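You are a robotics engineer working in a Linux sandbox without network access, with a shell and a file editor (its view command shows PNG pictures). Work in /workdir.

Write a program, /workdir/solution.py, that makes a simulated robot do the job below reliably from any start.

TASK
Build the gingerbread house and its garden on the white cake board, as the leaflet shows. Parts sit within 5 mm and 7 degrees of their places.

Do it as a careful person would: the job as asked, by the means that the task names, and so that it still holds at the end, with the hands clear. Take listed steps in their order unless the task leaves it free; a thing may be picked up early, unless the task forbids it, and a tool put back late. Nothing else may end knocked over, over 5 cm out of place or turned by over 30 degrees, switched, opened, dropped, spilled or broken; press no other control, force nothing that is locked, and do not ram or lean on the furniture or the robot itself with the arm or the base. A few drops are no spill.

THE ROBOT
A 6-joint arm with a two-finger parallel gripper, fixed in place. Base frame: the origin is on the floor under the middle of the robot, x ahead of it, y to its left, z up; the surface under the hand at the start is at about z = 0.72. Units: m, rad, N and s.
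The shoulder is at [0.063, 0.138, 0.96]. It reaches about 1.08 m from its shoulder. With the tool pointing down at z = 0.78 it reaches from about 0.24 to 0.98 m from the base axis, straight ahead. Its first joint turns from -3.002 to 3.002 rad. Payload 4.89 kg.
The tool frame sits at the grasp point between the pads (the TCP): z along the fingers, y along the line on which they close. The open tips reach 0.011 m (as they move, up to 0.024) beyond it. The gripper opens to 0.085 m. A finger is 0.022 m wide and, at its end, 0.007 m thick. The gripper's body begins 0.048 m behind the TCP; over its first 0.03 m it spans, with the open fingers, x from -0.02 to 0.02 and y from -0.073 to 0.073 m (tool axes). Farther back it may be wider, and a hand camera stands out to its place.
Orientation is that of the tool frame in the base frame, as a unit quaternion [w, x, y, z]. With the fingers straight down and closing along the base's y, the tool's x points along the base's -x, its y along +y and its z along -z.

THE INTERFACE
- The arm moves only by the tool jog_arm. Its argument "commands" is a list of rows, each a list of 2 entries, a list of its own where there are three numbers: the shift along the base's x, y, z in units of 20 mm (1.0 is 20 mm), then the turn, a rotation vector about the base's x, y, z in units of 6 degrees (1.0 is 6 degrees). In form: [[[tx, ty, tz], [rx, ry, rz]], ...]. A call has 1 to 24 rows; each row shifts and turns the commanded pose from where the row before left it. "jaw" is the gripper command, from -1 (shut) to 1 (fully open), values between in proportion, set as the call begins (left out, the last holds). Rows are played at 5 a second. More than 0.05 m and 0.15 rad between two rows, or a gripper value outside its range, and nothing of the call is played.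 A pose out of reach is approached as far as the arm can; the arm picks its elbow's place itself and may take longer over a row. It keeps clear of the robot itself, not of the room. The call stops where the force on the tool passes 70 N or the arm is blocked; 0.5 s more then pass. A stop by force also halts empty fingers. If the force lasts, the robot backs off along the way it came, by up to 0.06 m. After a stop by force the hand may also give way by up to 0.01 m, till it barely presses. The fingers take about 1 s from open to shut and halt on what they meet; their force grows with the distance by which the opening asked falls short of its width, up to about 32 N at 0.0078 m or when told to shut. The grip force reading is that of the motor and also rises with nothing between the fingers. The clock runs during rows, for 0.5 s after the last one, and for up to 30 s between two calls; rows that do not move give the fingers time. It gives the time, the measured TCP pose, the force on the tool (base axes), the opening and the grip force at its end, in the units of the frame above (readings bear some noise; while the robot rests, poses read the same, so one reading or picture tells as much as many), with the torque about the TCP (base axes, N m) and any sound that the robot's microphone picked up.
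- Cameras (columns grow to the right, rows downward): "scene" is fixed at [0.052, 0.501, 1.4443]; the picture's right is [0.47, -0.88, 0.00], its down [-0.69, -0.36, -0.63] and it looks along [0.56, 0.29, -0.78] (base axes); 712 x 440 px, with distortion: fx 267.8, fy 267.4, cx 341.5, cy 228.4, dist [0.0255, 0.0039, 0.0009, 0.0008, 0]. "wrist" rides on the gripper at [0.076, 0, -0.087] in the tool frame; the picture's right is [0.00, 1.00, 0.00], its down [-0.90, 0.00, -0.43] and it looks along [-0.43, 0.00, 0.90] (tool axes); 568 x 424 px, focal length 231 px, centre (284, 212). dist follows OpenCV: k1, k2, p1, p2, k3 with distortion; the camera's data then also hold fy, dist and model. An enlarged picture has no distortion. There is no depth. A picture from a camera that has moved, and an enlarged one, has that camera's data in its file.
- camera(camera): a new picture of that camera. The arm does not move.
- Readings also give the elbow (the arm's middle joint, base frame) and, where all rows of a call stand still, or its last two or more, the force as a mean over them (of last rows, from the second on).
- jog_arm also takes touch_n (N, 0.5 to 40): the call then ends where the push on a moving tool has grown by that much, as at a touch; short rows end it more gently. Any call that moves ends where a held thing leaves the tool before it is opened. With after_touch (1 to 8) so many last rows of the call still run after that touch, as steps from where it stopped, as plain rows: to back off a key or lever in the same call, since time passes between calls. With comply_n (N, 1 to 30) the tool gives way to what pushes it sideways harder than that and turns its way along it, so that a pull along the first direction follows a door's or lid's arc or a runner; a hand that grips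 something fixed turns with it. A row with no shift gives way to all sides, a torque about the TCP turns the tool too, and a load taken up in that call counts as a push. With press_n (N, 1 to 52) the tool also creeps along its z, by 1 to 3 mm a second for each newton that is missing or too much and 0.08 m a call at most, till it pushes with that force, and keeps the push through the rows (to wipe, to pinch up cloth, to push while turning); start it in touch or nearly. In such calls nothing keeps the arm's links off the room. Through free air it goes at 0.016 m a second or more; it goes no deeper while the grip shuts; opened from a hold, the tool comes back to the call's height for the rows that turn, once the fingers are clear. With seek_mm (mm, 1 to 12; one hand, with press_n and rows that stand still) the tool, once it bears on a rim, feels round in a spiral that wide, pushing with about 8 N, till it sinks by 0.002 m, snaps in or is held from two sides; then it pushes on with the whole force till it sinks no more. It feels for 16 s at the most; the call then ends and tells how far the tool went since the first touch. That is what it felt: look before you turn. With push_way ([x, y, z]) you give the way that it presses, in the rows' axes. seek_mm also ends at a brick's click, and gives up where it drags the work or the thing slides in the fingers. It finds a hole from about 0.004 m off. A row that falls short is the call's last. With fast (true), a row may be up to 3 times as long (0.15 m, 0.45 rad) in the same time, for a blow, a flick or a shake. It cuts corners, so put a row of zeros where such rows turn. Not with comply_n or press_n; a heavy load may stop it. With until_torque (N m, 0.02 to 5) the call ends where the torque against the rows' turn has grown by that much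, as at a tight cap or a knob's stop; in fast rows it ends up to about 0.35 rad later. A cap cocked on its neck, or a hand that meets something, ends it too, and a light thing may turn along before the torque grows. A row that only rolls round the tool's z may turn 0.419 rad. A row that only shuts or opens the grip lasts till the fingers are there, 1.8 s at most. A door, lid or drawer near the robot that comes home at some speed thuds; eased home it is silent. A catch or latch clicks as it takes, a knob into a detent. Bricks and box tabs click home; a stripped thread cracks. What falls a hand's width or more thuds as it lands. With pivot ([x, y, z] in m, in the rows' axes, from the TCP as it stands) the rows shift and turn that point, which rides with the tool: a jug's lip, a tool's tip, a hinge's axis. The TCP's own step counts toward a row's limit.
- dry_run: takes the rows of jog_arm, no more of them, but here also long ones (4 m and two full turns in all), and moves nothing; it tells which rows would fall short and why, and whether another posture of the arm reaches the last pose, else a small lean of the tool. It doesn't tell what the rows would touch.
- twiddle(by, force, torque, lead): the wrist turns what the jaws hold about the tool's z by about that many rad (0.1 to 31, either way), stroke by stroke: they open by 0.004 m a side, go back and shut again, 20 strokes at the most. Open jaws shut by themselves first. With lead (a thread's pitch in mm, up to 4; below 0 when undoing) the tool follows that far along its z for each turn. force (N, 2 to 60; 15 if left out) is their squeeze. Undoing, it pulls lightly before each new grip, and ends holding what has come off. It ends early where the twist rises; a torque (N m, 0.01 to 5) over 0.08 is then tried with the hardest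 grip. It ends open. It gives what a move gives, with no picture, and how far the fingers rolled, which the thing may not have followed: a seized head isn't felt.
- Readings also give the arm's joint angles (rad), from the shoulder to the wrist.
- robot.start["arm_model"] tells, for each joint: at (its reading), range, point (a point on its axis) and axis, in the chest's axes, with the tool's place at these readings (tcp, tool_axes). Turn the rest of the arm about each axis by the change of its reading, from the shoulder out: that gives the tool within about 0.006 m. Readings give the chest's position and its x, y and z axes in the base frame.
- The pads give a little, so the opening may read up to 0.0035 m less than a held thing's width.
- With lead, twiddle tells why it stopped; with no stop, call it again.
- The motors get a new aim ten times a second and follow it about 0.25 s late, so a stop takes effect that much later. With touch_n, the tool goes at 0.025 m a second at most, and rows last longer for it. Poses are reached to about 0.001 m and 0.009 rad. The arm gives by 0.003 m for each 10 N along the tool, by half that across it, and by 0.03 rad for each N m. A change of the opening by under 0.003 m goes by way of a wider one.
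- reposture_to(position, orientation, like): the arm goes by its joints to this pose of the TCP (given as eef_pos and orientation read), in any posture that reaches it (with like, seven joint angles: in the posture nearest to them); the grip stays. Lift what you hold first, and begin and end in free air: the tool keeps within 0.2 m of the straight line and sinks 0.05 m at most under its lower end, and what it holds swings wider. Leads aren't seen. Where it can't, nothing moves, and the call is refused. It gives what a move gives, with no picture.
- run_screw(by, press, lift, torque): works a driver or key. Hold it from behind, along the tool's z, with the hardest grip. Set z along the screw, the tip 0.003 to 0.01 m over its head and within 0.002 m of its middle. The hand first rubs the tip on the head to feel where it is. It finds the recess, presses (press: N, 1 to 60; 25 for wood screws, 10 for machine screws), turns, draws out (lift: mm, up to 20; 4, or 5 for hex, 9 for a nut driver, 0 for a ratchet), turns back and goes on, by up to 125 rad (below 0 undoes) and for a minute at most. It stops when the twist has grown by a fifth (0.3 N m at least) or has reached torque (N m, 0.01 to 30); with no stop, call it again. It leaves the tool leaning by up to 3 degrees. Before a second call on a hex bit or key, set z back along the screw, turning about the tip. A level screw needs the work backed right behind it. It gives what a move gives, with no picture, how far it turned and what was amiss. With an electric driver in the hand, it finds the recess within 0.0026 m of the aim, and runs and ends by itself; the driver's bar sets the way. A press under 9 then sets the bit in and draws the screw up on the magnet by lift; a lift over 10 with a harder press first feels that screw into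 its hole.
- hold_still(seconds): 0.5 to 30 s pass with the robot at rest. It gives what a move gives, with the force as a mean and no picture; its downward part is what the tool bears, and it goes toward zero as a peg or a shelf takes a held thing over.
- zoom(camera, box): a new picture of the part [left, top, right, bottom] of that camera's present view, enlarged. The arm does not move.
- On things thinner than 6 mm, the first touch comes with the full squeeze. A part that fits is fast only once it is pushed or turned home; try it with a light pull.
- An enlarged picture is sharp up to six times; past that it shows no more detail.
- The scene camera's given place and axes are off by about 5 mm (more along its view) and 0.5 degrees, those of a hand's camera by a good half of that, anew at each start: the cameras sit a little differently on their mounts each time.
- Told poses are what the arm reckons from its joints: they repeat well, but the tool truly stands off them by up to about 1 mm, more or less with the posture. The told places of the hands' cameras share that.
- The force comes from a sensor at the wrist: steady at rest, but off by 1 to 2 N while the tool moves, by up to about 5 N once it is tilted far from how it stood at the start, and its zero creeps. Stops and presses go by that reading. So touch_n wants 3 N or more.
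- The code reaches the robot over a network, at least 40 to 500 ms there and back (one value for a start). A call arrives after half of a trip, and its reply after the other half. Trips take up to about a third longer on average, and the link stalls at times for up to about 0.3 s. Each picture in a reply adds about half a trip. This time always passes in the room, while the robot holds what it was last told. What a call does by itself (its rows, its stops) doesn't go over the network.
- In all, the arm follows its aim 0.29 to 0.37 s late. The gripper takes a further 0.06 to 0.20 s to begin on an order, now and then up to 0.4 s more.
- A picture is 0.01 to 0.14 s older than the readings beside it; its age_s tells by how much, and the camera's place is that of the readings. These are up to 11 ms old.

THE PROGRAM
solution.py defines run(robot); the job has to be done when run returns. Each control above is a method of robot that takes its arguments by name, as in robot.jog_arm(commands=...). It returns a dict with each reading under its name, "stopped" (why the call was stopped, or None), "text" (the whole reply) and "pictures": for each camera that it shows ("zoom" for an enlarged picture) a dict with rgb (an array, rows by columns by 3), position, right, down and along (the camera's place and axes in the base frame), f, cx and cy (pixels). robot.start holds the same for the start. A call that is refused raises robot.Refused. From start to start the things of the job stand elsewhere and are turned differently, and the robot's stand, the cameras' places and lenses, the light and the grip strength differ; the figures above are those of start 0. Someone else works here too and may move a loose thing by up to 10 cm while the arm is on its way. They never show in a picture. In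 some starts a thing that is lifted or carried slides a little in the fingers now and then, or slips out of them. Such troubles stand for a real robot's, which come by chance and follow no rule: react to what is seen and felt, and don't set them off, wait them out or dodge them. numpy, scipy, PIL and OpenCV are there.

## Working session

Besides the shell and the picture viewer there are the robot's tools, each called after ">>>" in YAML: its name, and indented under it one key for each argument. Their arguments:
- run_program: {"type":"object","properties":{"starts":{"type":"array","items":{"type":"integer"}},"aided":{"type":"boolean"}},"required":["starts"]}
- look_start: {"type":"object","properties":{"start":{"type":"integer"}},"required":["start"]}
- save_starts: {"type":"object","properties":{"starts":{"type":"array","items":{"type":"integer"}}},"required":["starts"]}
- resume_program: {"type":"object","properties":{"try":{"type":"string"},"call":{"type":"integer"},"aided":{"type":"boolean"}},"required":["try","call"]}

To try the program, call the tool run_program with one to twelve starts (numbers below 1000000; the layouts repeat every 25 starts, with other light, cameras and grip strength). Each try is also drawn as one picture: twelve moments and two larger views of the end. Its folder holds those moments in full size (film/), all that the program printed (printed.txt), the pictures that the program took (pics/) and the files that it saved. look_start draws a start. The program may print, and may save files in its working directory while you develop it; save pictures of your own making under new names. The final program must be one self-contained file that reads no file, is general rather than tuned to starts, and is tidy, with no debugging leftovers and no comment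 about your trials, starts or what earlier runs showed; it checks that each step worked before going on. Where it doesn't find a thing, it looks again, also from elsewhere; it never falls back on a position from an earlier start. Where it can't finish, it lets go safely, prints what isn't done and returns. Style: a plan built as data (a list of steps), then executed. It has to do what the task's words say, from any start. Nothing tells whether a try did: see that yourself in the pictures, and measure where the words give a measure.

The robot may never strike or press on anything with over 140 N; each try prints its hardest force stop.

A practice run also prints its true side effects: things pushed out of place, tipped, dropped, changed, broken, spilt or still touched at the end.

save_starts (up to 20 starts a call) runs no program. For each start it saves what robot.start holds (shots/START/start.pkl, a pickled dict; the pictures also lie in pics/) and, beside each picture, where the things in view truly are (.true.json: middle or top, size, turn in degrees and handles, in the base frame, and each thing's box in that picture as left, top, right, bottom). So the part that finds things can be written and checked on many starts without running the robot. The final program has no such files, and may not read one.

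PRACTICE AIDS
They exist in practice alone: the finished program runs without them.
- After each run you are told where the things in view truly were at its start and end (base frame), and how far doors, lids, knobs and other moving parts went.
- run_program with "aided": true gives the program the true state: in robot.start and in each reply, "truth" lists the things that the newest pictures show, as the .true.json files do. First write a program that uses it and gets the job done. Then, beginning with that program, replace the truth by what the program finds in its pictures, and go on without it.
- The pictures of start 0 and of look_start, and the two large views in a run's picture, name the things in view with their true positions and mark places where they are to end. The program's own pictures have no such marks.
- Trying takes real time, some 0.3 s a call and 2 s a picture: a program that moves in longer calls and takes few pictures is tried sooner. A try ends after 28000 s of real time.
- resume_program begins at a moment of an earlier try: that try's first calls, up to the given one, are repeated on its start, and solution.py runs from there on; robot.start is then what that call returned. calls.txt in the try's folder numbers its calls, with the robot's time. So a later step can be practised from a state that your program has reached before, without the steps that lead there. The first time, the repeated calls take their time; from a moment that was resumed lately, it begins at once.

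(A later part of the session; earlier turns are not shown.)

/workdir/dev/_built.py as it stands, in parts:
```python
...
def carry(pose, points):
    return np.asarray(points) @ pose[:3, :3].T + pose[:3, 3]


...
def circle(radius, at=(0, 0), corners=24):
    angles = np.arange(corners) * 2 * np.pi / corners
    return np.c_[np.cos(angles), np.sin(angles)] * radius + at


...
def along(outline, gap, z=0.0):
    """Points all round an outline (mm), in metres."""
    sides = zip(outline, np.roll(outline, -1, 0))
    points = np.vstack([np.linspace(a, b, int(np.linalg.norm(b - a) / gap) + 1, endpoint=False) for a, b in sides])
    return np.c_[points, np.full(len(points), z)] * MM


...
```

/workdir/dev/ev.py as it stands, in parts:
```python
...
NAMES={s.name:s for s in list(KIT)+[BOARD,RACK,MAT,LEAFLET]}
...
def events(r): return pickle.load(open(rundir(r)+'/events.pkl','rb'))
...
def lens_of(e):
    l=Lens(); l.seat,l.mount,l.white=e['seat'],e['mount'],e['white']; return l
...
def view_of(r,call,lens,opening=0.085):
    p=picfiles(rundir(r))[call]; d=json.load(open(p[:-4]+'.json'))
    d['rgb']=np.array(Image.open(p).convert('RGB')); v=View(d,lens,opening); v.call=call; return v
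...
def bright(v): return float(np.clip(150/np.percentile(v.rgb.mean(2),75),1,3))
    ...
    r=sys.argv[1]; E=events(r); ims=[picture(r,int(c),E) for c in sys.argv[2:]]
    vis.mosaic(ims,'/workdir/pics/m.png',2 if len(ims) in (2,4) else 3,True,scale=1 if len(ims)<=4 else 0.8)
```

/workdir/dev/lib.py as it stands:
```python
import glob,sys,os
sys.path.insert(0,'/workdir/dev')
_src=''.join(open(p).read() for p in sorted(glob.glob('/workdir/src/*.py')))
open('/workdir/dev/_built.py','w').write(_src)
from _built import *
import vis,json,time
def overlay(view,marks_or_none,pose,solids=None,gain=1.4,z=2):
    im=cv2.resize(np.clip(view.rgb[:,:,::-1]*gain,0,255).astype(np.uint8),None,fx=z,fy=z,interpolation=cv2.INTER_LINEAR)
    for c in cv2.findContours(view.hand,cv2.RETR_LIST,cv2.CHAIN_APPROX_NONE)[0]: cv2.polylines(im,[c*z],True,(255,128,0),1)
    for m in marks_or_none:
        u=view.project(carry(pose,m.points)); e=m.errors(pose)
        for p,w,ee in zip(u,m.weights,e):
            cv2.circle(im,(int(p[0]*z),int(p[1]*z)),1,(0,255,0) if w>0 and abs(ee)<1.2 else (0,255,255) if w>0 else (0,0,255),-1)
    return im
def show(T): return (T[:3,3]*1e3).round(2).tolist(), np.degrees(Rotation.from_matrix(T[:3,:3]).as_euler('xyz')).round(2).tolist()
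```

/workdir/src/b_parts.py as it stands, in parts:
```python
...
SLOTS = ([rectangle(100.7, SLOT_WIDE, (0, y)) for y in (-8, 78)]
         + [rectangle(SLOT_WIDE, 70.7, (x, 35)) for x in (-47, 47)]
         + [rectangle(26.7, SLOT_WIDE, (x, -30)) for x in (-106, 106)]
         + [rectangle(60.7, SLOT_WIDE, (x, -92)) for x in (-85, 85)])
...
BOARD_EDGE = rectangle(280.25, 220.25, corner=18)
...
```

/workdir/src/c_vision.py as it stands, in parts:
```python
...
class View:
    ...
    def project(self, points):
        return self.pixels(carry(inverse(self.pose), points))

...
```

>>> run_program:
  starts: [600,603,608,609,614,617,619,622]

```text
start 600: the program ran to its end; ended at 1513 s after 734 calls; force stops 0; side effects: none; picture: runs/028_start600/film.png
truly, at the start (base frame, m): slotted cake board middle [0.48, 0.476, 0.729], turned -43.0 degrees; gingerbread gable middle [0.235, 0.709, 0.781], turned -45.0 degrees; gingerbread wall middle [0.172, 0.665, 0.759], turned -45.0 degrees; gingerbread roof middle [0.622, 0.259, 0.738], turned -45.0 degrees; gingerbread fence middle [0.13, 0.615, 0.751], turned -45.0 degrees; tree biscuit foot middle [0.333, 0.609, 0.762], turned -45.0 degrees; tree biscuit tip middle [0.672, 0.365, 0.766], turned -45.0 degrees; pink lollipop middle [0.837, 0.357, 0.727], turned -18.0 degrees; gingerbread gable middle [0.288, 0.762, 0.781], turned -45.0 degrees; gingerbread wall middle [0.257, 0.58, 0.759], turned -45.0 degrees; gingerbread roof middle [0.702, 0.18, 0.738], turned -45.0 degrees; gingerbread fence middle [0.208, 0.537, 0.751], turned -45.0 degrees; tree biscuit foot middle [0.387, 0.662, 0.762], turned -45.0 degrees; tree biscuit tip middle [0.73, 0.307, 0.766], turned -45.0 degrees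; pink lollipop middle [0.812, 0.093, 0.727], turned -56.0 degrees; gingerbread chimney middle [0.879, 0.298, 0.741], turned 143.0 degrees
truly, at the end (base frame, m): slotted cake board middle [0.48, 0.476, 0.729], turned -43.0 degrees; gingerbread gable middle [0.533, 0.533, 0.777], turned 137.0 degrees; gingerbread wall middle [0.539, 0.47, 0.755], turned 48.0 degrees; gingerbread roof middle [0.478, 0.526, 0.813], turned 137.0 degrees; gingerbread fence middle [0.481, 0.351, 0.747], turned 138.0 degrees; tree biscuit foot middle [0.382, 0.526, 0.759], turned 137.0 degrees; tree biscuit tip middle [0.382, 0.526, 0.776], turned 47.0 degrees; pink lollipop middle [0.615, 0.457, 0.761], turned 129.0 degrees; gingerbread gable middle [0.475, 0.47, 0.777], turned 137.0 degrees; gingerbread roof middle [0.53, 0.478, 0.813], turned -43.0 degrees; gingerbread fence middle [0.355, 0.466, 0.747], turned 137.0 degrees; tree biscuit foot middle [0.538, 0.382, 0.759], turned 137.0 degrees; tree biscuit tip middle [0.539, 0.382, 0.776], turned 47.0 degrees; pink lollipop middle [0.45, 0.609, 0.761], turned 128.0 degrees; gingerbread chimney middle [0.504, 0.502, 0.848], turned 137.0 degrees; red gumdrop middle [0.431, 0.454, 0.743], turned 30.0 degrees
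The house and its garden are built.

start 603: the program ran to its end; ended at 1284 s after 559 calls; force stops 0; side effects: none; picture: runs/028_start603/film.png
truly, at the start (base frame, m): slotted cake board middle [0.537, 0.53, 0.729], turned -45.0 degrees; gingerbread gable middle [0.317, 0.79, 0.781], turned -48.0 degrees; gingerbread wall middle [0.252, 0.75, 0.759], turned -48.0 degrees; gingerbread roof middle [0.602, 0.281, 0.738], turned 25.0 degrees; gingerbread fence middle [0.207, 0.703, 0.751], turned -48.0 degrees; tree biscuit foot middle [0.41, 0.686, 0.762], turned -48.0 degrees; tree biscuit tip middle [0.742, 0.445, 0.766], turned -45.0 degrees; pink lollipop middle [0.729, 0.235, 0.736], turned 48.0 degrees; gingerbread gable middle [0.373, 0.84, 0.781], turned -48.0 degrees; gingerbread wall middle [0.332, 0.66, 0.759], turned -48.0 degrees; gingerbread roof middle [1.052, 0.345, 0.729], turned 27.0 degrees; gingerbread fence middle [0.28, 0.621, 0.751], turned -48.0 degrees; tree biscuit foot middle [0.466, 0.736, 0.762], turned -48.0 degrees; tree biscuit tip middle [0.8, 0.387, 0.766], turned -45.0 degrees; pink lollipop middle [0.829, 0.444, 0.731], turned 118.0 degrees; gingerbread chimney middle [0.912, 0.137, 0.741], turned -61.0 degrees
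truly, at the end (base frame, m): slotted cake board middle [0.537, 0.53, 0.729], turned -45.0 degrees; gingerbread gable middle [0.592, 0.586, 0.777], turned 135.0 degrees; gingerbread wall middle [0.596, 0.522, 0.755], turned -135.0 degrees; gingerbread roof middle [0.538, 0.581, 0.813], turned 135.0 degrees; gingerbread fence middle [0.532, 0.406, 0.747], turned 135.0 degrees; tree biscuit foot middle [0.441, 0.584, 0.759], turned -45.0 degrees; tree biscuit tip middle [0.442, 0.584, 0.776], turned 45.0 degrees; pink lollipop middle [0.512, 0.665, 0.761], turned 147.0 degrees; gingerbread gable middle [0.53, 0.524, 0.778], turned 135.0 degrees; gingerbread roof middle [0.587, 0.531, 0.813], turned -45.0 degrees; gingerbread fence middle [0.412, 0.526, 0.747], turned 135.0 degrees; tree biscuit foot middle [0.591, 0.434, 0.759], turned 135.0 degrees; tree biscuit tip middle [0.591, 0.434, 0.776], turned 45.0 degrees; pink lollipop middle [0.672, 0.505, 0.761], turned 143.0 degrees; gingerbread chimney middle [0.562, 0.556, 0.848], turned -45.0 degrees; red gumdrop middle [0.849, 0.205, 0.729], turned -136.0 degrees
Not done: red gumdrop (no part for it can be found and reached).

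start 608: the program ran to its end; ended at 1971 s after 1066 calls; force stops 0; side effects: none; picture: runs/028_start608/film.png
truly, at the start (base frame, m): slotted cake board middle [0.508, 0.597, 0.729], turned -47.0 degrees; gingerbread gable middle [0.265, 0.835, 0.781], turned -44.0 degrees; gingerbread wall middle [0.204, 0.79, 0.759], turned -44.0 degrees; gingerbread roof middle [0.61, 0.368, 0.738], turned 138.0 degrees; gingerbread fence middle [0.162, 0.739, 0.751], turned -44.0 degrees; tree biscuit foot middle [0.366, 0.738, 0.762], turned -44.0 degrees; tree biscuit tip middle [0.707, 0.481, 0.766], turned -45.0 degrees; pink lollipop middle [0.919, 0.4, 0.727], turned -55.0 degrees; gingerbread gable middle [0.317, 0.889, 0.781], turned -44.0 degrees; gingerbread wall middle [0.29, 0.707, 0.759], turned -44.0 degrees; gingerbread roof middle [0.758, 0.304, 0.738], turned 63.0 degrees; gingerbread fence middle [0.242, 0.663, 0.751], turned -44.0 degrees; tree biscuit foot middle [0.418, 0.792, 0.762], turned -44.0 degrees; tree biscuit tip middle [0.765, 0.423, 0.766], turned -45.0 degrees; pink lollipop middle [0.863, 0.26, 0.727], turned 40.0 degrees; gingerbread chimney middle [0.859, 0.427, 0.731], turned -42.0 degrees
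truly, at the end (base frame, m): slotted cake board middle [0.508, 0.597, 0.729], turned -47.0 degrees; gingerbread gable middle [0.566, 0.651, 0.778], turned -47.0 degrees; gingerbread wall middle [0.566, 0.587, 0.755], turned -138.0 degrees; gingerbread roof middle [0.51, 0.647, 0.813], turned -47.0 degrees; gingerbread fence middle [0.499, 0.472, 0.747], turned 133.0 degrees; tree biscuit foot middle [0.414, 0.654, 0.759], turned -47.0 degrees; tree biscuit tip middle [0.414, 0.654, 0.776], turned 43.0 degrees; pink lollipop middle [0.641, 0.568, 0.761], turned 123.0 degrees; gingerbread gable middle [0.502, 0.591, 0.777], turned 133.0 degrees; gingerbread wall middle [0.502, 0.656, 0.755], turned -137.0 degrees; gingerbread roof middle [0.558, 0.595, 0.813], turned -47.0 degrees; gingerbread fence middle [0.383, 0.597, 0.747], turned -47.0 degrees; tree biscuit foot middle [0.558, 0.5, 0.759], turned 133.0 degrees; tree biscuit tip middle [0.559, 0.499, 0.776], turned 42.0 degrees; pink lollipop middle [0.488, 0.732, 0.761], turned 139.0 degrees; gingerbread chimney middle [0.549, 0.228, 0.731], turned -91.0 degrees
Not done: chimney (its part did not come to sit right).

start 609: the program ran to its end; ended at 1972 s after 897 calls; force stops 0; side effects: none; picture: runs/028_start609/film.png
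truly, at the start (base frame, m): slotted cake board middle [0.405, 0.396, 0.729], turned 131.0 degrees; gingerbread gable middle [0.19, 0.691, 0.781], turned -42.0 degrees; gingerbread wall middle [0.13, 0.644, 0.759], turned -42.0 degrees; gingerbread roof middle [0.915, 0.241, 0.729], turned 152.0 degrees; gingerbread fence middle [0.089, 0.593, 0.751], turned -42.0 degrees; tree biscuit foot middle [0.293, 0.596, 0.762], turned -42.0 degrees; tree biscuit tip middle [0.636, 0.339, 0.766], turned -45.0 degrees; pink lollipop middle [0.589, 0.003, 0.731], turned 154.0 degrees; gingerbread gable middle [0.241, 0.746, 0.781], turned -42.0 degrees; gingerbread wall middle [0.218, 0.563, 0.759], turned -42.0 degrees; gingerbread roof middle [0.645, 0.147, 0.738], turned 60.0 degrees; gingerbread fence middle [0.171, 0.519, 0.751], turned -42.0 degrees; tree biscuit foot middle [0.344, 0.651, 0.762], turned -42.0 degrees; tree biscuit tip middle [0.694, 0.281, 0.766], turned -45.0 degrees; pink lollipop middle [0.53, 0.194, 0.736], turned 28.0 degrees; gingerbread chimney middle [0.503, 0.144, 0.75], turned 116.0 degrees
truly, at the end (base frame, m): slotted cake board middle [0.405, 0.396, 0.729], turned 131.0 degrees; gingerbread gable middle [0.344, 0.344, 0.778], turned 131.0 degrees; gingerbread wall middle [0.347, 0.409, 0.755], turned -139.0 degrees; gingerbread roof middle [0.354, 0.4, 0.813], turned -49.0 degrees; gingerbread fence middle [0.419, 0.521, 0.747], turned -49.0 degrees; tree biscuit foot middle [0.496, 0.336, 0.759], turned 131.0 degrees; tree biscuit tip middle [0.496, 0.336, 0.776], turned 41.0 degrees; pink lollipop middle [0.272, 0.433, 0.761], turned 80.0 degrees; gingerbread gable middle [0.411, 0.402, 0.777], turned 131.0 degrees; gingerbread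 roof middle [0.401, 0.347, 0.813], turned -49.0 degrees; gingerbread fence middle [0.53, 0.393, 0.747], turned 131.0 degrees; tree biscuit foot middle [0.358, 0.497, 0.759], turned -49.0 degrees; tree biscuit tip middle [0.358, 0.497, 0.776], turned 41.0 degrees; pink lollipop middle [0.419, 0.26, 0.761], turned -148.0 degrees; gingerbread chimney middle [0.378, 0.373, 0.848], turned 131.0 degrees; yellow gumdrop middle [0.813, 0.411, 0.73], turned 107.0 degrees
Not done: yellow gumdrop (no free way).

start 614: the program ran to its end; ended at 1138 s after 600 calls; force stops 0; side effects: none; picture: runs/028_start614/film.png
truly, at the start (base frame, m): slotted cake board middle [0.471, 0.471, 0.729], turned -41.0 degrees; gingerbread gable middle [0.233, 0.724, 0.781], turned -43.0 degrees; gingerbread wall middle [0.172, 0.679, 0.759], turned -43.0 degrees; gingerbread roof middle [0.583, 0.263, 0.738], turned 148.0 degrees; gingerbread fence middle [0.131, 0.628, 0.751], turned -43.0 degrees; tree biscuit foot middle [0.335, 0.629, 0.762], turned -43.0 degrees; tree biscuit tip middle [0.657, 0.358, 0.766], turned -44.0 degrees; pink lollipop middle [0.682, 0.178, 0.736], turned -171.0 degrees; gingerbread gable middle [0.284, 0.779, 0.781], turned -43.0 degrees; gingerbread wall middle [0.259, 0.597, 0.759], turned -43.0 degrees; gingerbread roof middle [0.73, 0.042, 0.735], turned -170.0 degrees; gingerbread fence middle [0.211, 0.553, 0.751], turned -43.0 degrees; tree biscuit foot middle [0.386, 0.683, 0.762], turned -43.0 degrees; tree biscuit tip middle [0.716, 0.301, 0.766], turned -44.0 degrees; pink lollipop middle [0.607, 0.098, 0.736], turned -123.0 degrees; red gumdrop middle [0.409, 0.321, 0.73], turned 95.0 degrees
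truly, at the end (base frame, m): slotted cake board middle [0.471, 0.471, 0.729], turned -41.0 degrees; gingerbread gable middle [0.523, 0.53, 0.777], turned 139.0 degrees; gingerbread wall middle [0.53, 0.467, 0.755], turned -131.0 degrees; gingerbread roof middle [0.468, 0.521, 0.813], turned -41.0 degrees; gingerbread fence middle [0.475, 0.346, 0.747], turned 139.0 degrees; tree biscuit foot middle [0.371, 0.518, 0.759], turned 139.0 degrees; tree biscuit tip middle [0.372, 0.518, 0.776], turned 49.0 degrees; pink lollipop middle [0.605, 0.457, 0.761], turned 131.0 degrees; gingerbread gable middle [0.465, 0.463, 0.778], turned 139.0 degrees; gingerbread wall middle [0.459, 0.529, 0.755], turned -131.0 degrees; gingerbread roof middle [0.521, 0.474, 0.813], turned 139.0 degrees; gingerbread fence middle [0.347, 0.458, 0.747], turned 139.0 degrees; tree biscuit foot middle [0.531, 0.379, 0.759], turned 139.0 degrees; tree biscuit tip middle [0.532, 0.379, 0.776], turned 49.0 degrees; pink lollipop middle [0.438, 0.602, 0.761], turned -87.0 degrees; gingerbread chimney middle [0.495, 0.498, 0.848], turned 139.0 degrees
The house and its garden are built.

start 617: the program ran to its end; ended at 1073 s after 575 calls; force stops 0; side effects: none; picture: runs/028_start617/film.png
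truly, at the start (base frame, m): slotted cake board middle [0.433, 0.437, 0.729], turned -140.0 degrees; gingerbread gable middle [0.228, 0.712, 0.781], turned -45.0 degrees; gingerbread wall middle [0.166, 0.668, 0.759], turned -45.0 degrees; gingerbread roof middle [0.997, 0.245, 0.729], turned -21.0 degrees; gingerbread fence middle [0.124, 0.619, 0.751], turned -45.0 degrees; tree biscuit foot middle [0.327, 0.613, 0.762], turned -45.0 degrees; tree biscuit tip middle [0.672, 0.375, 0.766], turned -45.0 degrees; pink lollipop middle [0.588, 0.102, 0.732], turned 111.0 degrees; gingerbread gable middle [0.281, 0.765, 0.781], turned -45.0 degrees; gingerbread wall middle [0.251, 0.583, 0.759], turned -45.0 degrees; gingerbread roof middle [0.701, 0.19, 0.738], turned -45.0 degrees; gingerbread fence middle [0.202, 0.541, 0.751], turned -45.0 degrees; tree biscuit foot middle [0.38, 0.666, 0.762], turned -45.0 degrees; tree biscuit tip middle [0.73, 0.317, 0.766], turned -45.0 degrees; pink lollipop middle [0.616, 0.349, 0.732], turned -136.0 degrees; gingerbread chimney middle [0.653, 0.261, 0.75], turned 120.0 degrees
truly, at the end (base frame, m): slotted cake board middle [0.433, 0.437, 0.729], turned -140.0 degrees; gingerbread gable middle [0.485, 0.376, 0.778], turned -140.0 degrees; gingerbread wall middle [0.42, 0.38, 0.755], turned 130.0 degrees; gingerbread roof middle [0.429, 0.388, 0.813], turned -140.0 degrees; gingerbread fence middle [0.309, 0.453, 0.747], turned -140.0 degrees; tree biscuit foot middle [0.495, 0.528, 0.759], turned -140.0 degrees; tree biscuit tip middle [0.495, 0.528, 0.776], turned -51.0 degrees; pink lollipop middle [0.568, 0.452, 0.761], turned 179.0 degrees; gingerbread gable middle [0.427, 0.445, 0.778], turned -140.0 degrees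; gingerbread roof middle [0.484, 0.433, 0.813], turned -140.0 degrees; gingerbread fence middle [0.44, 0.563, 0.747], turned -140.0 degrees; tree biscuit foot middle [0.333, 0.392, 0.759], turned -140.0 degrees; tree biscuit tip middle [0.333, 0.393, 0.776], turned -51.0 degrees; pink lollipop middle [0.398, 0.309, 0.761], turned 48.0 degrees; gingerbread chimney middle [0.456, 0.411, 0.848], turned -140.0 degrees; yellow gumdrop middle [0.385, 0.462, 0.743], turned -5.0 degrees
The house and its garden are built.

start 619: the program ran to its end; ended at 1726 s after 951 calls; force stops 0; side effects: none; picture: runs/028_start619/film.png
truly, at the start (base frame, m): slotted cake board middle [0.43, 0.351, 0.729], turned -130.0 degrees; gingerbread gable middle [0.208, 0.613, 0.781], turned -44.0 degrees; gingerbread wall middle [0.146, 0.569, 0.759], turned -44.0 degrees; gingerbread roof middle [0.549, 0.18, 0.738], turned -32.0 degrees; gingerbread fence middle [0.104, 0.519, 0.751], turned -44.0 degrees; tree biscuit foot middle [0.308, 0.516, 0.762], turned -44.0 degrees; tree biscuit tip middle [0.636, 0.269, 0.766], turned -45.0 degrees; pink lollipop middle [0.808, 0.177, 0.732], turned -69.0 degrees; gingerbread gable middle [0.26, 0.667, 0.781], turned -44.0 degrees; gingerbread wall middle [0.232, 0.485, 0.759], turned -44.0 degrees; gingerbread roof middle [0.742, 0.064, 0.738], turned -137.0 degrees; gingerbread fence middle [0.183, 0.442, 0.751], turned -44.0 degrees; tree biscuit foot middle [0.36, 0.569, 0.762], turned -44.0 degrees; tree biscuit tip middle [0.694, 0.211, 0.766], turned -45.0 degrees; pink lollipop middle [0.585, 0.078, 0.736], turned -112.0 degrees; gingerbread chimney middle [0.723, 0.271, 0.741], turned -92.0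 degrees
truly, at the end (base frame, m): slotted cake board middle [0.43, 0.351, 0.729], turned -130.0 degrees; gingerbread gable middle [0.49, 0.3, 0.777], turned -130.0 degrees; gingerbread wall middle [0.427, 0.292, 0.755], turned 140.0 degrees; gingerbread roof middle [0.48, 0.355, 0.813], turned 50.0 degrees; gingerbread fence middle [0.305, 0.345, 0.747], turned -130.0 degrees; tree biscuit foot middle [0.476, 0.451, 0.759], turned -130.0 degrees; tree biscuit tip middle [0.476, 0.45, 0.776], turned -40.0 degrees; pink lollipop middle [0.416, 0.217, 0.761], turned -137.0 degrees; gingerbread gable middle [0.423, 0.357, 0.778], turned -130.0 degrees; gingerbread roof middle [0.435, 0.3, 0.813], turned 49.0 degrees; gingerbread fence middle [0.415, 0.475, 0.747], turned -130.0 degrees; tree biscuit foot middle [0.339, 0.289, 0.759], turned -130.0 degrees; tree biscuit tip middle [0.339, 0.289, 0.776], turned -40.0 degrees; pink lollipop middle [0.562, 0.389, 0.761], turned 59.0 degrees; gingerbread chimney middle [0.458, 0.328, 0.848], turned -130.0 degrees; red gumdrop middle [0.572, 0.142, 0.738], turned 45.0 degrees
Not done: red gumdrop (no free way).

start 622: the program ran to its end; ended at 1520 s after 822 calls; force stops 0; side effects: none; picture: runs/028_start622/film.png
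truly, at the start (base frame, m): slotted cake board middle [0.414, 0.419, 0.729], turned 26.0 degrees; gingerbread gable middle [0.193, 0.677, 0.781], turned -45.0 degrees; gingerbread wall middle [0.131, 0.633, 0.759], turned -45.0 degrees; gingerbread roof middle [0.837, 0.283, 0.729], turned -160.0 degrees; gingerbread fence middle [0.088, 0.583, 0.751], turned -45.0 degrees; tree biscuit foot middle [0.292, 0.578, 0.762], turned -45.0 degrees; tree biscuit tip middle [0.636, 0.339, 0.766], turned -45.0 degrees; pink lollipop middle [0.477, 0.205, 0.735], turned 16.0 degrees; gingerbread gable middle [0.246, 0.73, 0.781], turned -45.0 degrees; gingerbread wall middle [0.216, 0.548, 0.759], turned -45.0 degrees; gingerbread roof middle [0.665, 0.155, 0.738], turned -45.0 degrees; gingerbread fence middle [0.166, 0.506, 0.751], turned -45.0 degrees; tree biscuit foot middle [0.345, 0.631, 0.762], turned -45.0 degrees; tree biscuit tip middle [0.694, 0.281, 0.766], turned -45.0 degrees; pink lollipop middle [0.642, 0.402, 0.727], turned -71.0 degrees; gingerbread chimney middle [0.539, 0.223, 0.75], turned 1.0 degrees
truly, at the end (base frame, m): slotted cake board middle [0.414, 0.419, 0.729], turned 26.0 degrees; gingerbread gable middle [0.379, 0.488, 0.777], turned -154.0 degrees; gingerbread roof middle [0.43, 0.466, 0.813], turned -154.0 degrees; gingerbread fence middle [0.531, 0.374, 0.747], turned -153.0 degrees; tree biscuit foot middle [0.333, 0.344, 0.759], turned -153.0 degrees; tree biscuit tip middle [0.332, 0.344, 0.776], turned -63.0 degrees; pink lollipop middle [0.283, 0.436, 0.761], turned 74.0 degrees; gingerbread gable middle [0.418, 0.411, 0.777], turned -154.0 degrees; gingerbread wall middle [0.357, 0.429, 0.755], turned -64.0 degrees;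 gingerbread roof middle [0.366, 0.435, 0.813], turned -154.0 degrees; gingerbread fence middle [0.379, 0.298, 0.747], turned -154.0 degrees; tree biscuit foot middle [0.522, 0.439, 0.759], turned -154.0 degrees; tree biscuit tip middle [0.522, 0.438, 0.776], turned 117.0 degrees; pink lollipop middle [0.481, 0.536, 0.761], turned -109.0 degrees; gingerbread chimney middle [0.398, 0.45, 0.848], turned 26.0 degrees; red gumdrop middle [0.417, 0.365, 0.743], turned 121.0 degrees
The house and its garden are built.
```

```bash
cd /workdir/dev; grep -h "^END" ../runs/028*/log.txt; python3 st.py 028 | cut -c1-210
```

```text
END c734 t1513 real 2013
END c559 t1284 real 1799
END c1066 t1970 real 2644
END c897 t1972 real 2491
END c600 t1138 real 1557
END c575 t1073 real 1480
END c951 t1726 real 2371
END c822 t1520 real 2196
600 c111 R wall 0>0 L123(-0.2 -0.1 0.0|0.0 0.0 0.0) @49.9 X49.9 @1.2 T 0.8/0.2
600 c209 L lol 41>40 L223(0.6 0.0 0.7|0.4 -2.3 -0.3) @11.6 @0.0 F 0.9/0.5
600 c649 L fence 0>0 L662(-0.7 0.0 -0.0|-0.0 -0.0 0.0) X13.9 @4.9 X4.9 @10.9 X10.9 @-0.2 T 0.7/0.2
600 smooth 27 END c734 t1513 real 2013
603 c207 L lol 26>40 L220(0.2 -0.1 0.1|7.0 11.4 -6.7) @0.1 T 3.1/0.9
603 c274 L foot 0>0 L286(-0.7 0.0 0.0|-0.0 -0.0 0.0) @12.6 @12.5 @12.7 @0.8 T 0.4/0.2
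603 c391 red gumdrop TR: no part for it can be found and reached
603 c393 red gumdrop TR: no part for it can be found and reached
603 c395 red gumdrop TR: no part for it can be found and reached
603 c479 L fence 0>0 L492(-1.1 -0.1 0.0|0.0 -0.0 -0.1) @8.3 X8.3 @10.6 X10.6 @14.6 X14.6 @-0.0 T 0.6/0.3
603 smooth 16 FAILED red gumdrop no part for it can be found and reached END c559 t1284 real 1799
608 c93 L wall 0>0 L105(-0.5 -0.2 17.1|-0.0 0.3 -0.0) @0.9 T 0.8/0.2
608 c176 R roof 20>20 TR: its part was not under the hand
608 c186 R roof TR: its part was not where it had been
608 c194 R roof 19>20 TR: the fingers met something
608 c207 R roof 20>20 TR: the fingers met something
608 c482 L lol 41>40 L498(-0.1 -0.0 -0.1|-1.0 -8.2 0.7) @1.7 T 2.3/0.2
608 c509 R lol 41>40 L523(-0.2 -0.1 -0.1|0.1 -1.4 -0.1) @11.6 @0.2 T 3.8/0.2
608 c613 R tip TR: its part was not where it had been
608 c681 yellow gumdrop 8>10 L693(-0.1 0.0 -0.0|-0.0 -0.1 0.0) @3.9 @0.2 T 0.7/0.3
608 c713 orange gumdrop 1>0 L725(0.5 -0.0 0.3|-0.0 0.1 -0.0) @5.1 @1.2 T 0.6/0.1
608 c749 purple gumdrop 17>20 L761(-0.6 -0.0 0.1|-0.0 -0.3 0.0) @4.0 @0.4 T 0.9/0.1
608 c781 L fence 0>0 L793(-0.6 -0.1 0.0|-0.0 -0.0 0.0) X11.8 X12.5 @7.5 X7.5 @14.9 X14.9 X14.8 @10.6 X10.6 TR: its part would not go into its place PB @0.6
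608 c860 L fence 0>0 L873(-1.1 -0.1 0.0|-0.0 -0.0 0.0) X11.6 @10.6 X10.6 @10.2 X10.2 X11.7 X11.5 @8.7 X8.7 TR: its part would not go into its place PB @-1.3
608 c945 L fence 1>0 L958(-0.9 -0.1 0.0|-0.0 -0.0 0.0) X12.4 X12.3 @9.7 X9.7 @9.3 X9.3 X12.4 @0.6 T 0.5/0.1
608 c1013 R fence 0>0 L1026(-0.5 -0.2 0.0|0.0 -0.0 -0.1) X12.5 X12.3 X14.6 @0.5 T 0.5/0.1
608 smooth 23 FAILED chimney its part did not come to sit right END c1066 t1970 real 2644
609 c148 L roof 20>20 TR: its part was not under the hand
609 c154 L roof TR: its part was not where it had been
609 c224 L lol 40>40 L237(-0.5 0.0 -0.2|2.3 7.0 -2.4) @0.2 T 2.0/1.5
609 c251 R lol 5>2P L263(-0.0 0.3 0.0|-0.5 -35.4 0.9) @2.4
609 c269 R lol TR: its part was not where it had been
609 c407 red gumdrop 23>20 TR: no free way PB L421(-0.9 0.3 0.2|-0.0 -0.1 -0.1) @-0.9
609 c426 red gumdrop 24>20 TR: no free way PB L440(-1.1 0.3 0.2|-0.1 -0.5 -0.2) @-0.4
609 c445 red gumdrop 23>20 TR: no free way PB L459(-0.6 0.3 0.2|0.3 -0.8 0.0) @-0.3
609 c488 yellow gumdrop 19>20 TR: no free way
609 c492 yellow gumdrop 17>20 TR: no free way PB L506(-0.5 0.2 0.3|0.9 -0.9 -0.2) @0.1
609 c511 yellow gumdrop 16>20 TR: no free way
609 c516 yellow gumdrop 15>20 TR: no free way PB L530(-0.2 0.2 0.3|0.8 -0.4 -0.2) @-0.0
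609 c535 yellow gumdrop 15>20 TR: no free way PB L550(0.1 0.3 -0.4|-1.1 2.9 -0.5) @0.8
609 c555 yellow gumdrop 15>20 TR: no free way PB L571(-0.0 0.3 -0.3|-0.9 3.0 -0.4) @0.7
609 c576 yellow gumdrop 15>20 TR: no free way PB L591(-0.3 0.2 0.3|0.7 -0.6 -0.2) @0.1
609 c596 yellow gumdrop 15>20 TR: no free way PB L610(-0.4 0.2 0.4|0.7 -0.7 -0.2) @-0.0
609 c615 yellow gumdrop 14>20 TR: no free way PB L629(-0.2 0.2 0.2|0.8 -0.8 -0.2) @-0.1
609 c634 yellow gumdrop 14>20 TR: no free way PB L648(-0.7 0.2 0.3|0.9 -0.9 -0.2) @0.0
609 c653 yellow gumdrop 14>20 TR: no free way PB L667(-0.4 0.2 0.3|0.7 -0.7 -0.2) @-0.2
609 c672 yellow gumdrop 14>20 TR: no free way PB
609 c744 L fence 0>0 L757(0.4 0.2 0.0|0.0 0.0 0.1) @14.3 X14.3 @14.2 X14.2 X13.1 @14.8 X14.8 @14.5 X14.5 @5.2 X5.2 TR: its part would not go into its place PB @0.7
609 c827 L fence 0>0 L841(0.2 0.2 0.0|0.0 0.0 0.1) X12.1 @17.5 X17.5 @0.9 T 0.8/0.2
609 smooth 16 FAILED yellow gumdrop no free way END c897 t1972 real 2491
614 c168 R roof 19>20 L180(0.7 -0.1 -2.7|1.0 1.5 1.0) @0.1 T 0.7/0.5
614 c226 L lol 34>40 L241(0.0 0.1 0.0|-2.3 -36.7 1.0) @12.8 @13.0 TR: its part slipped out of the fingers
614 c268 L lol 6>8P L280(0.1 -0.2 0.2|-3.1 -31.4 9.5) @0.3
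614 c568 R fence 0>0 L581(-0.6 -0.1 0.0|0.0 -0.0 -0.1) X11.5 @0.9 T 0.5/0.1
614 smooth 18 END c600 t1138 real 1557
617 c235 L lol 1>8P L248(0.2 0.3 0.0|-0.0 6.0 -0.6) @0.2
617 c252 L lol 36>40 L266(-0.1 0.0 0.0|-0.1 -2.5 0.0) @13.0 @-0.3 T 1.2/1.0
617 c309 L foot 0>0 L321(-1.8 0.4 3.0|0.0 -0.0 0.1) @9.8 @9.8 @-2.6 T 0.7/0.2
617 smooth 17 END c575 t1073 real 1480
619 c217 L lol 13>12P L234(-0.3 -0.2 0.6|-1.7 -32.3 9.3) @-0.9
619 c263 R lol 34>40 L278(-0.3 -0.0 -0.3|0.1 -0.1 -0.1) @13.3 @12.9 @12.9 @0.0 T 1.0/0.2
619 c301 L foot 0>0 L313(-1.8 0.2 3.0|-0.0 -0.3 0.1) @9.0 @9.7 @-2.6 T 0.7/0.2
619 c336 R foot 10>10 L348(-2.7 0.2 3.9|-0.0 0.3 0.0) @7.1 @8.2 @-4.3 T 0.8/0.2
619 c438 red gumdrop 19>70 TR: no free way PB L452(0.3 -0.1 -0.0|0.1 -2.2 0.0) @-0.1
619 c456 red gumdrop 20>70 TR: no free way PB L470(0.1 -0.1 0.0|0.1 -1.3 0.5) @-0.2
619 c474 red gumdrop 20>70 TR: no free way PB L488(0.0 -0.0 0.0|0.0 -1.5 0.5) @-0.7
619 c493 red gumdrop 21>70 TR: no free way PB L507(0.1 -0.1 0.0|0.1 -1.3 0.5) @-0.1
619 c511 red gumdrop 20>70 TR: no free way PB L525(0.0 -0.1 0.1|0.0 -1.6 -0.0) @-0.4
619 c529 red gumdrop 20>70 TR: no free way PB L543(0.1 -0.1 0.2|-0.0 -1.5 -0.1) @-0.4
619 c547 red gumdrop 20>70 TR: no free way PB L561(0.1 -0.1 0.1|-0.0 -1.2 -0.1) @-0.4
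619 c565 red gumdrop 20>70 TR: no free way PB L579(-0.1 -0.1 0.1|0.1 -1.2 -0.1) @-0.0
619 c583 red gumdrop 20>70 TR: no free way PB L597(-0.2 -0.1 -0.0|0.1 -1.3 0.3) @-0.1
619 c601 red gumdrop 21>70 TR: no free way PB L615(0.2 -0.0 0.2|0.0 -1.3 0.0) @-0.4
619 c620 red gumdrop 20>70 TR: no free way PB L634(-0.3 -0.1 -0.1|0.0 -1.4 0.1) @-0.2
619 c638 yellow gumdrop 9>10 L651(0.2 0.1 0.3|0.0 -0.3 0.0) @4.0 @0.2 T 0.7/0.1
619 c754 R fence 10>10 L766(-0.8 0.0 0.0|0.0 -0.0 0.1) @14.5 X14.5 @5.8 X5.8 X11.1 @13.6 X13.6 @14.0 X14.0 @8.0 X8.0 TR: its part would not go into its place PB @2.6
619 c826 R fence 10>10 L839(-0.8 0.1 0.0|-0.0 -0.0 0.0) X11.2 @7.2 X7.2 @8.8 X8.8 @16.4 X16.4 @16.4 X16.4 @7.1 X7.1 TR: its part would not go into its place PB @12.7 @4.3
619 c911 R fence TR: its part was not where it had been
619 smooth 15 FAILED red gumdrop no free way END c951 t1726 real 2371
622 c92 L wall 0>0 L104(0.7 0.9 6.3|-0.0 0.0 0.4) @0.6 T 1.0/0.2
622 c154 L roof 20>21 TR: its part was not under the hand
622 c160 L roof TR: its part was not where it had been
622 c167 L roof 20>21 L179(1.0 0.2 2.7|-0.4 -0.8 -1.1) @-0.0 T 1.1/0.3
622 c230 L lol 39>40 L243(-0.5 0.0 -0.3|0.0 -39.4 -0.0) @13.0 @13.3 @12.9 @13.0 @12.5 @12.3 @12.5 @12.5 @12.0 @12.4 @12.3 @12.1 @12.0 @12.0 X14.1 @0.5 T 3.4/3.9
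622 c390 R foot 0>0 L402(0.6 0.1 2.7|0.0 -0.3 0.0) @9.6 @10.7 @-2.3 T 0.6/0.2
622 c575 L fence 10>10 L587(0.6 0.8 3.0|0.0 0.0 0.3) @0.4 T 0.5/0.3
622 c601 R fence 0>0 L614(0.3 0.8 0.0|0.0 0.0 0.4) @7.7 X7.7 @7.8 X7.8 @10.6 X10.6 @10.4 X10.4 X13.9 X14.1 TR: its part would not go into its place PB @-1.2
622 c680 R fence 0>0 L694(-0.0 0.8 5.7|-0.0 -0.3 0.4) @11.0 X11.0 @10.5 X10.5 @10.9 X10.9 @9.1 X9.1 @8.6 X8.6 @9.7 X9.7 TR: its part would not go into its place PB @-0.5
622 c766 R fence 0>0 L780(1.2 0.8 0.0|0.0 0.0 0.4) @8.4 X8.4 @10.1 X10.1 @15.8 X15.8 @-0.1 T 0.4/0.2
622 smooth 14 END c822 t1520 real 2196
```

View /workdir/runs/028_start617/film.png

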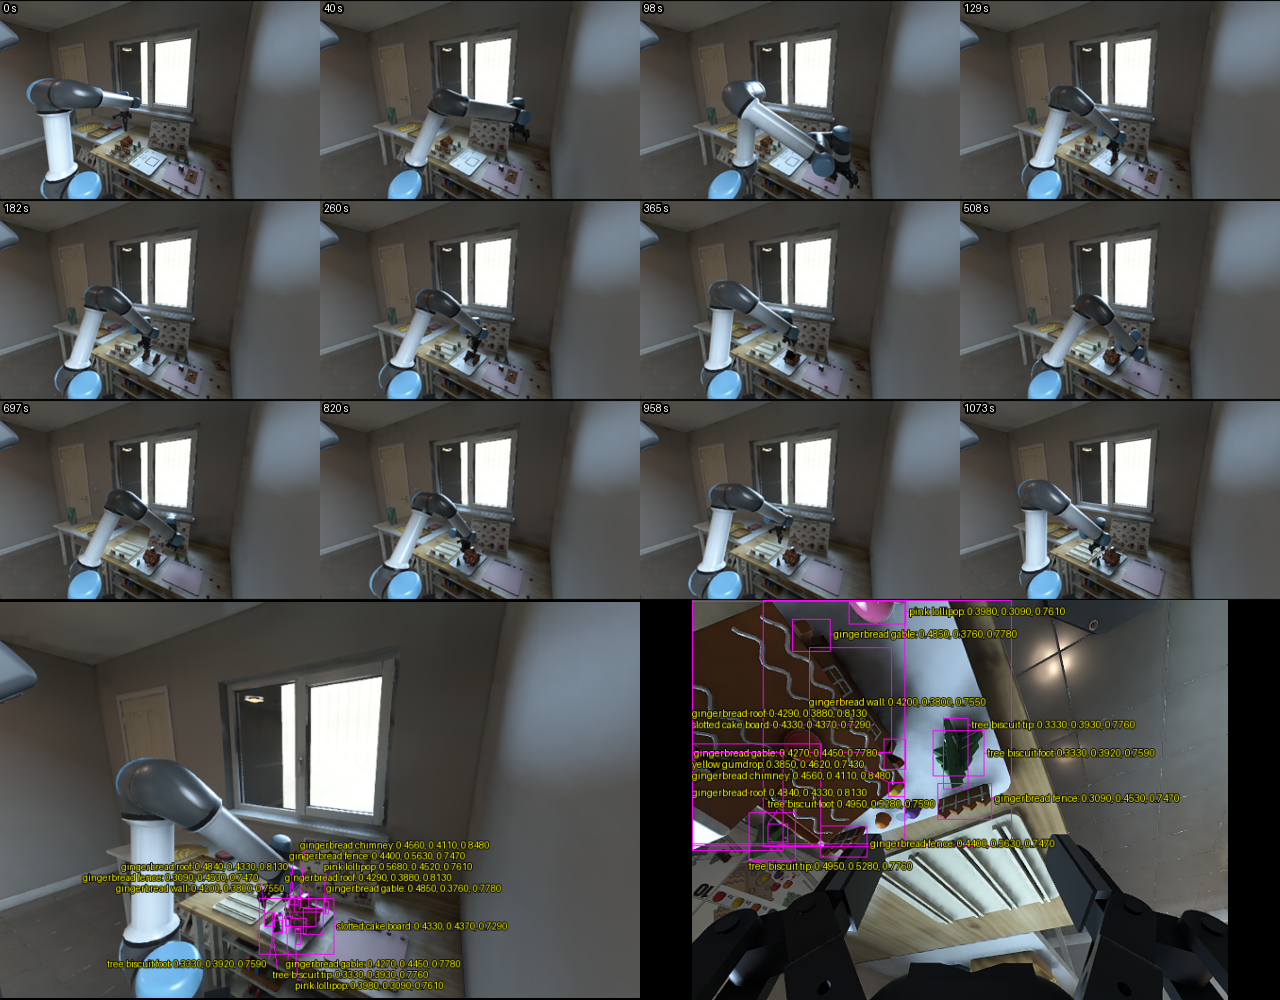

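```bash
cd /workdir; sed -n '/STEP left fence c781/,/STEP left fence c860/p' runs/028_start608/log.txt | cut -c1-150 | grep -v "^   board" | head -40;  sed -n '/STEP right fence c601/,/STEP right fence c680/p' runs/028_start622/log.txt | cut -c1-150 | grep -v "^   board" | head -36
```

```text
STEP left fence c781 t1468 real 1913
   refit c783 fence merit 0.94 fill 1.00 n 68/68 moved [0.24, 0.44, 0.04] [0.1, 0.0, -0.0]
   plan cpu 0.5 from [244.0, 665.0, 750.0] up 1.00 lean 0>0 cost 0.17 hold [-0.0, 0.0, 48.9] [180.0, 0.0, 0.0] 
   refit c787 fence merit 0.95 fill 1.00 n 128/131 moved [-1.01, 0.12, 0.02] [-0.3, 0.3, -0.1]
      c790 t1484 follow 1 {'jaw': 4.5} z 777.2 F [0.7, 0.3, -0.3] open 5.9 sq 7.1 
   load c793 share 1.00 n 40 grip pt [-0.63, -0.07, 0.03] turn(tool) [-0.0, -0.0, 0.0] foot(world) [-0.38, 0.51, -0.03]
   load c795 share 0.95 n 55 grip pt [-0.04, 0.04, 0.01] turn(tool) [-0.0, -0.0, 0.0] foot(world) [-0.06, -0.0, -0.01]
   steer c796 n 1 miss [0.07, -0.06, 0.15] yaw 0.11 F [0.5, 0.5, -1.1] 
   lower c798 free at [-1.2, -0.1, 14.2] F [0.3, 0.4, -0.8] sq 7.1
   TUCK False h 11.8 F [-0.3, -0.7, 3.0]
   load c802 share 1.00 n 58 grip pt [-0.02, -0.02, 0.03] turn(tool) [-0.0, -0.0, 0.0] foot(world) [-0.0, 0.03, -0.03]
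   steer c807 n 5 miss [0.51, 0.14, 0.12] yaw 0.05 F [0.7, 0.4, -1.1] 
   lower c809 free at [-0.6, 0.2, 13.7] F [0.6, 0.3, -0.6] sq 6.7
   TUCK False h 12.5 F [0.0, -0.6, 4.0]
   load c813 share 0.97 n 56 grip pt [0.03, 0.0, 0.02] turn(tool) [-0.0, 0.0, 0.0] foot(world) [0.01, -0.02, -0.02]
   steer c814 n 1 miss [0.05, 0.04, -0.28] yaw -0.05 F [0.5, -0.0, -0.5] 
   lower c816 free at [-1.0, -0.3, 13.7] F [0.4, -0.2, -0.6] sq 7.1
   lower c818 TOUCH at [-0.9, -0.3, 7.5] F [-0.1, 0.2, -1.8] sq 7.0
   TUCK False h 7.5 F [-0.1, 0.2, -1.8]
   load c821 share 1.00 n 60 grip pt [-0.96, 0.01, -1.16] turn(tool) [-0.0, 6.6, 0.0] foot(world) [1.82, -2.0, 1.38]
   steer c826 n 5 miss [-0.65, 0.3, 0.22] yaw -0.05 F [0.6, 0.2, -0.9] 
   lower c828 TOUCH at [0.8, 0.3, 14.9] F [0.6, 0.2, -0.1] sq 7.4
   TUCK False h 14.9 F [0.6, 0.2, -0.1]
   load c831 share 0.98 n 56 grip pt [-0.02, -0.01, 0.03] turn(tool) [-0.0, -0.0, -0.0] foot(world) [-0.01, 0.02, -0.03]
   steer c834 n 3 miss [-0.19, -0.13, 0.02] yaw -0.08 F [0.8, 0.1, -0.8] 
   lower c836 free at [1.1, -0.3, 14.8] F [0.6, 0.2, 1.7] sq 6.3
   TUCK False h 14.8 F [0.6, 0.2, 1.7]
   load c839 share 1.00 n 57 grip pt [-0.02, -0.03, 0.03] turn(tool) [-0.0, -0.0, -0.0] foot(world) [0.01, 0.04, -0.03]
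   steer c844 n 5 miss [-0.08, 0.36, 0.03] yaw -0.08 F [1.1, 0.6, -0.8] 
   lower c846 free at [1.4, 0.5, 13.6] F [0.7, 0.7, -0.9] sq 6.8
   lower c848 TOUCH at [-0.7, 0.4, 10.6] F [0.5, 1.6, -0.6] sq 7.1
   TUCK False h 10.6 F [0.5, 1.6, -0.6]
   TROUBLE Trouble its part would not go into its place
   PUTBACK c850
   load c852 share 0.95 n 58 grip pt [0.08, -0.02, 0.0] turn(tool) [0.0, 0.0, -0.0] foot(world) [0.08, -0.03, -0.0]
   steer c856 n 4 miss [-0.21, 0.14, -0.24] yaw -0.25 F [0.6, 0.3, -1.4] 
   lower c857 free at [-0.4, 0.3, 9.4] F [1.1, 0.4, -0.9] sq 7.2
   lower c858 TOUCH at [-0.5, 0.4, 0.6] F [0.7, 0.6, -0.2] sq 7.4
   FEEL True h 0.6
STEP left fence c860 t1604 real 2120
STEP right fence c601 t1116 real 1568
   refit c603 fence merit 0.95 fill 1.00 n 70/70 moved [0.67, 0.39, -0.41] [-0.0, -0.1, -0.2]
   plan cpu 0.3 from [88.0, 584.0, 750.0] up 1.00 lean 0>0 cost 0.10 hold [-0.0, 0.0, 48.9] [180.0, 0.0, 0.0] 
   refit c607 fence merit 0.96 fill 1.00 n 131/133 moved [-0.6, -0.48, -0.01] [-0.0, 0.1, 0.1]
      c610 t1132 follow 1 {'jaw': 4.5} z 777.5 F [-0.0, 0.4, -0.6] open 6.0 sq 4.1 
   load c614 share 0.66 n 27 grip pt [0.34, 0.81, 0.01] turn(tool) [0.0, 0.0, 0.4] foot(world) [-0.66, 0.57, -0.01]
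   load c616 share 0.95 n 58 grip pt [0.04, 0.03, -0.0] turn(tool) [0.0, -0.0, 0.0] foot(world) [-0.05, 0.0, 0.0]
   steer c617 n 1 miss [0.17, -0.1, 0.4] yaw 0.11 F [0.1, 0.1, -0.4] 
   lower c619 free at [-1.2, -0.1, 13.9] F [0.4, 0.6, -0.1] sq 4.8
   lower c621 TOUCH at [-1.2, -0.3, 7.7] F [1.6, 0.5, 0.2] sq 4.2
   TUCK False h 7.7 F [1.6, 0.5, 0.2]
   load c624 share 0.90 n 53 grip pt [-0.37, -0.0, -0.03] turn(tool) [-0.0, -0.0, 0.0] foot(world) [0.33, 0.17, 0.03]
   steer c627 n 3 miss [0.28, 0.21, 0.04] yaw 0.11 F [0.5, 0.1, -0.8] 
   lower c629 free at [-1.2, 0.2, 13.4] F [-0.2, 0.1, -0.3] sq 4.2
   lower c631 TOUCH at [-1.0, 0.2, 7.8] F [0.4, 1.2, -0.3] sq 4.2
   TUCK False h 7.8 F [0.4, 1.2, -0.3]
   load c634 share 0.97 n 58 grip pt [-2.36, 0.02, -0.88] turn(tool) [0.0, 6.9, 0.0] foot(world) [-1.34, -0.66, 1.11]
   steer c635 n 1 miss [-0.27, -0.08, 0.34] yaw 0.14 F [0.3, 0.7, -0.8] 
   lower c637 free at [0.7, -0.4, 14.1] F [0.0, -0.2, 0.8] sq 4.3
   lower c639 TOUCH at [-0.3, -0.0, 10.6] F [0.2, -0.7, -0.8] sq 4.2
   TUCK False h 10.6 F [0.2, -0.7, -0.8]
   load c642 share 1.00 n 59 grip pt [-0.59, 0.01, -0.0] turn(tool) [0.0, 2.1, -0.0] foot(world) [-0.53, -0.26, 0.09]
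   steer c645 n 3 miss [-0.14, 0.07, 0.15] yaw 0.16 F [0.1, -0.1, -0.3] 
   lower c647 free at [1.0, -0.1, 13.4] F [0.3, -0.2, -0.2] sq 4.2
   lower c649 TOUCH at [-0.7, -0.1, 10.4] F [-0.6, -0.3, -0.3] sq 4.2
   TUCK False h 10.4 F [-0.6, -0.3, -0.3]
   load c652 share 1.00 n 59 grip pt [-0.16, -0.03, -0.01] turn(tool) [-0.0, -0.0, 0.0] foot(world) [0.15, 0.05, 0.03]
   steer c654 n 2 miss [0.12, -0.23, -0.22] yaw 0.17 F [0.0, 0.1, -0.2] 
   lower c656 free at [1.0, -0.2, 13.9] F [0.0, 0.3, 1.9] sq 4.0
   TUCK False h 13.9 F [0.0, 0.3, 1.9]
   load c659 share 1.00 n 59 grip pt [0.01, -0.02, 0.0] turn(tool) [-0.0, 0.0, 0.0] foot(world) [-0.0, -0.02, -0.0]
   steer c664 n 5 miss [0.55, 0.1, 0.41] yaw 0.27 F [0.4, -0.1, -0.6] 
   lower c666 free at [1.2, 0.1, 14.1] F [0.5, -1.0, 1.6] sq 4.2
   TUCK False h 14.1 F [0.5, -1.0, 1.6]
   TROUBLE Trouble its part would not go into its place
   PUTBACK c668
```

```bash
cd /workdir/dev; cat > t35.py <<'EOF'
"""in-hand picture with the load's outline and the board's rims, enlarged"""
from ev import *
ims=[]
for a in sys.argv[1:]:
    r,c=a.split(':'); c=int(c); E=events(r)
    e=next(e for e in E if e['kind']=='load' and e['views'][0][0]==c); b=next(e for e in E if e['kind']=='board' and e['views'][0][0]==c)
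    v=view_of(r,c,lens_of(e),e['views'][0][1]); sh=NAMES[e['name']]; z=3
    im=cv2.resize(np.clip(v.rgb[:,:,::-1]*bright(v)*1.1,0,255).astype(np.uint8),None,fx=z,fy=z,interpolation=cv2.INTER_CUBIC)
    for p in v.project(carry(e['fitted'],sh.solids[0].points)): cv2.circle(im,tuple((p*z).astype(int)),2,(0,255,0),-1)
    for rim in SLOTS+[BOARD_EDGE]:
        for p in v.project(carry(b['fitted'],along(rim,4))): cv2.circle(im,tuple(np.clip(p*z,-1e4,1e4).astype(int)),2,(0,255,255),-1)
    u=v.project(carry(e['fitted'],sh.body)); x0=int(np.clip(u[0]*z-250,0,568*z-500))
    im=im[:900,x0:x0+500].copy(); cv2.putText(im,a,(4,16),0,0.55,(0,0,0),3); cv2.putText(im,a,(4,16),0,0.55,(255,255,255),1); ims.append(im)
cv2.imwrite('/workdir/pics/m.png',np.hstack(ims))
EOF
python3 t35.py 608:795 622:616 622:624
```

```text
(no output)
```

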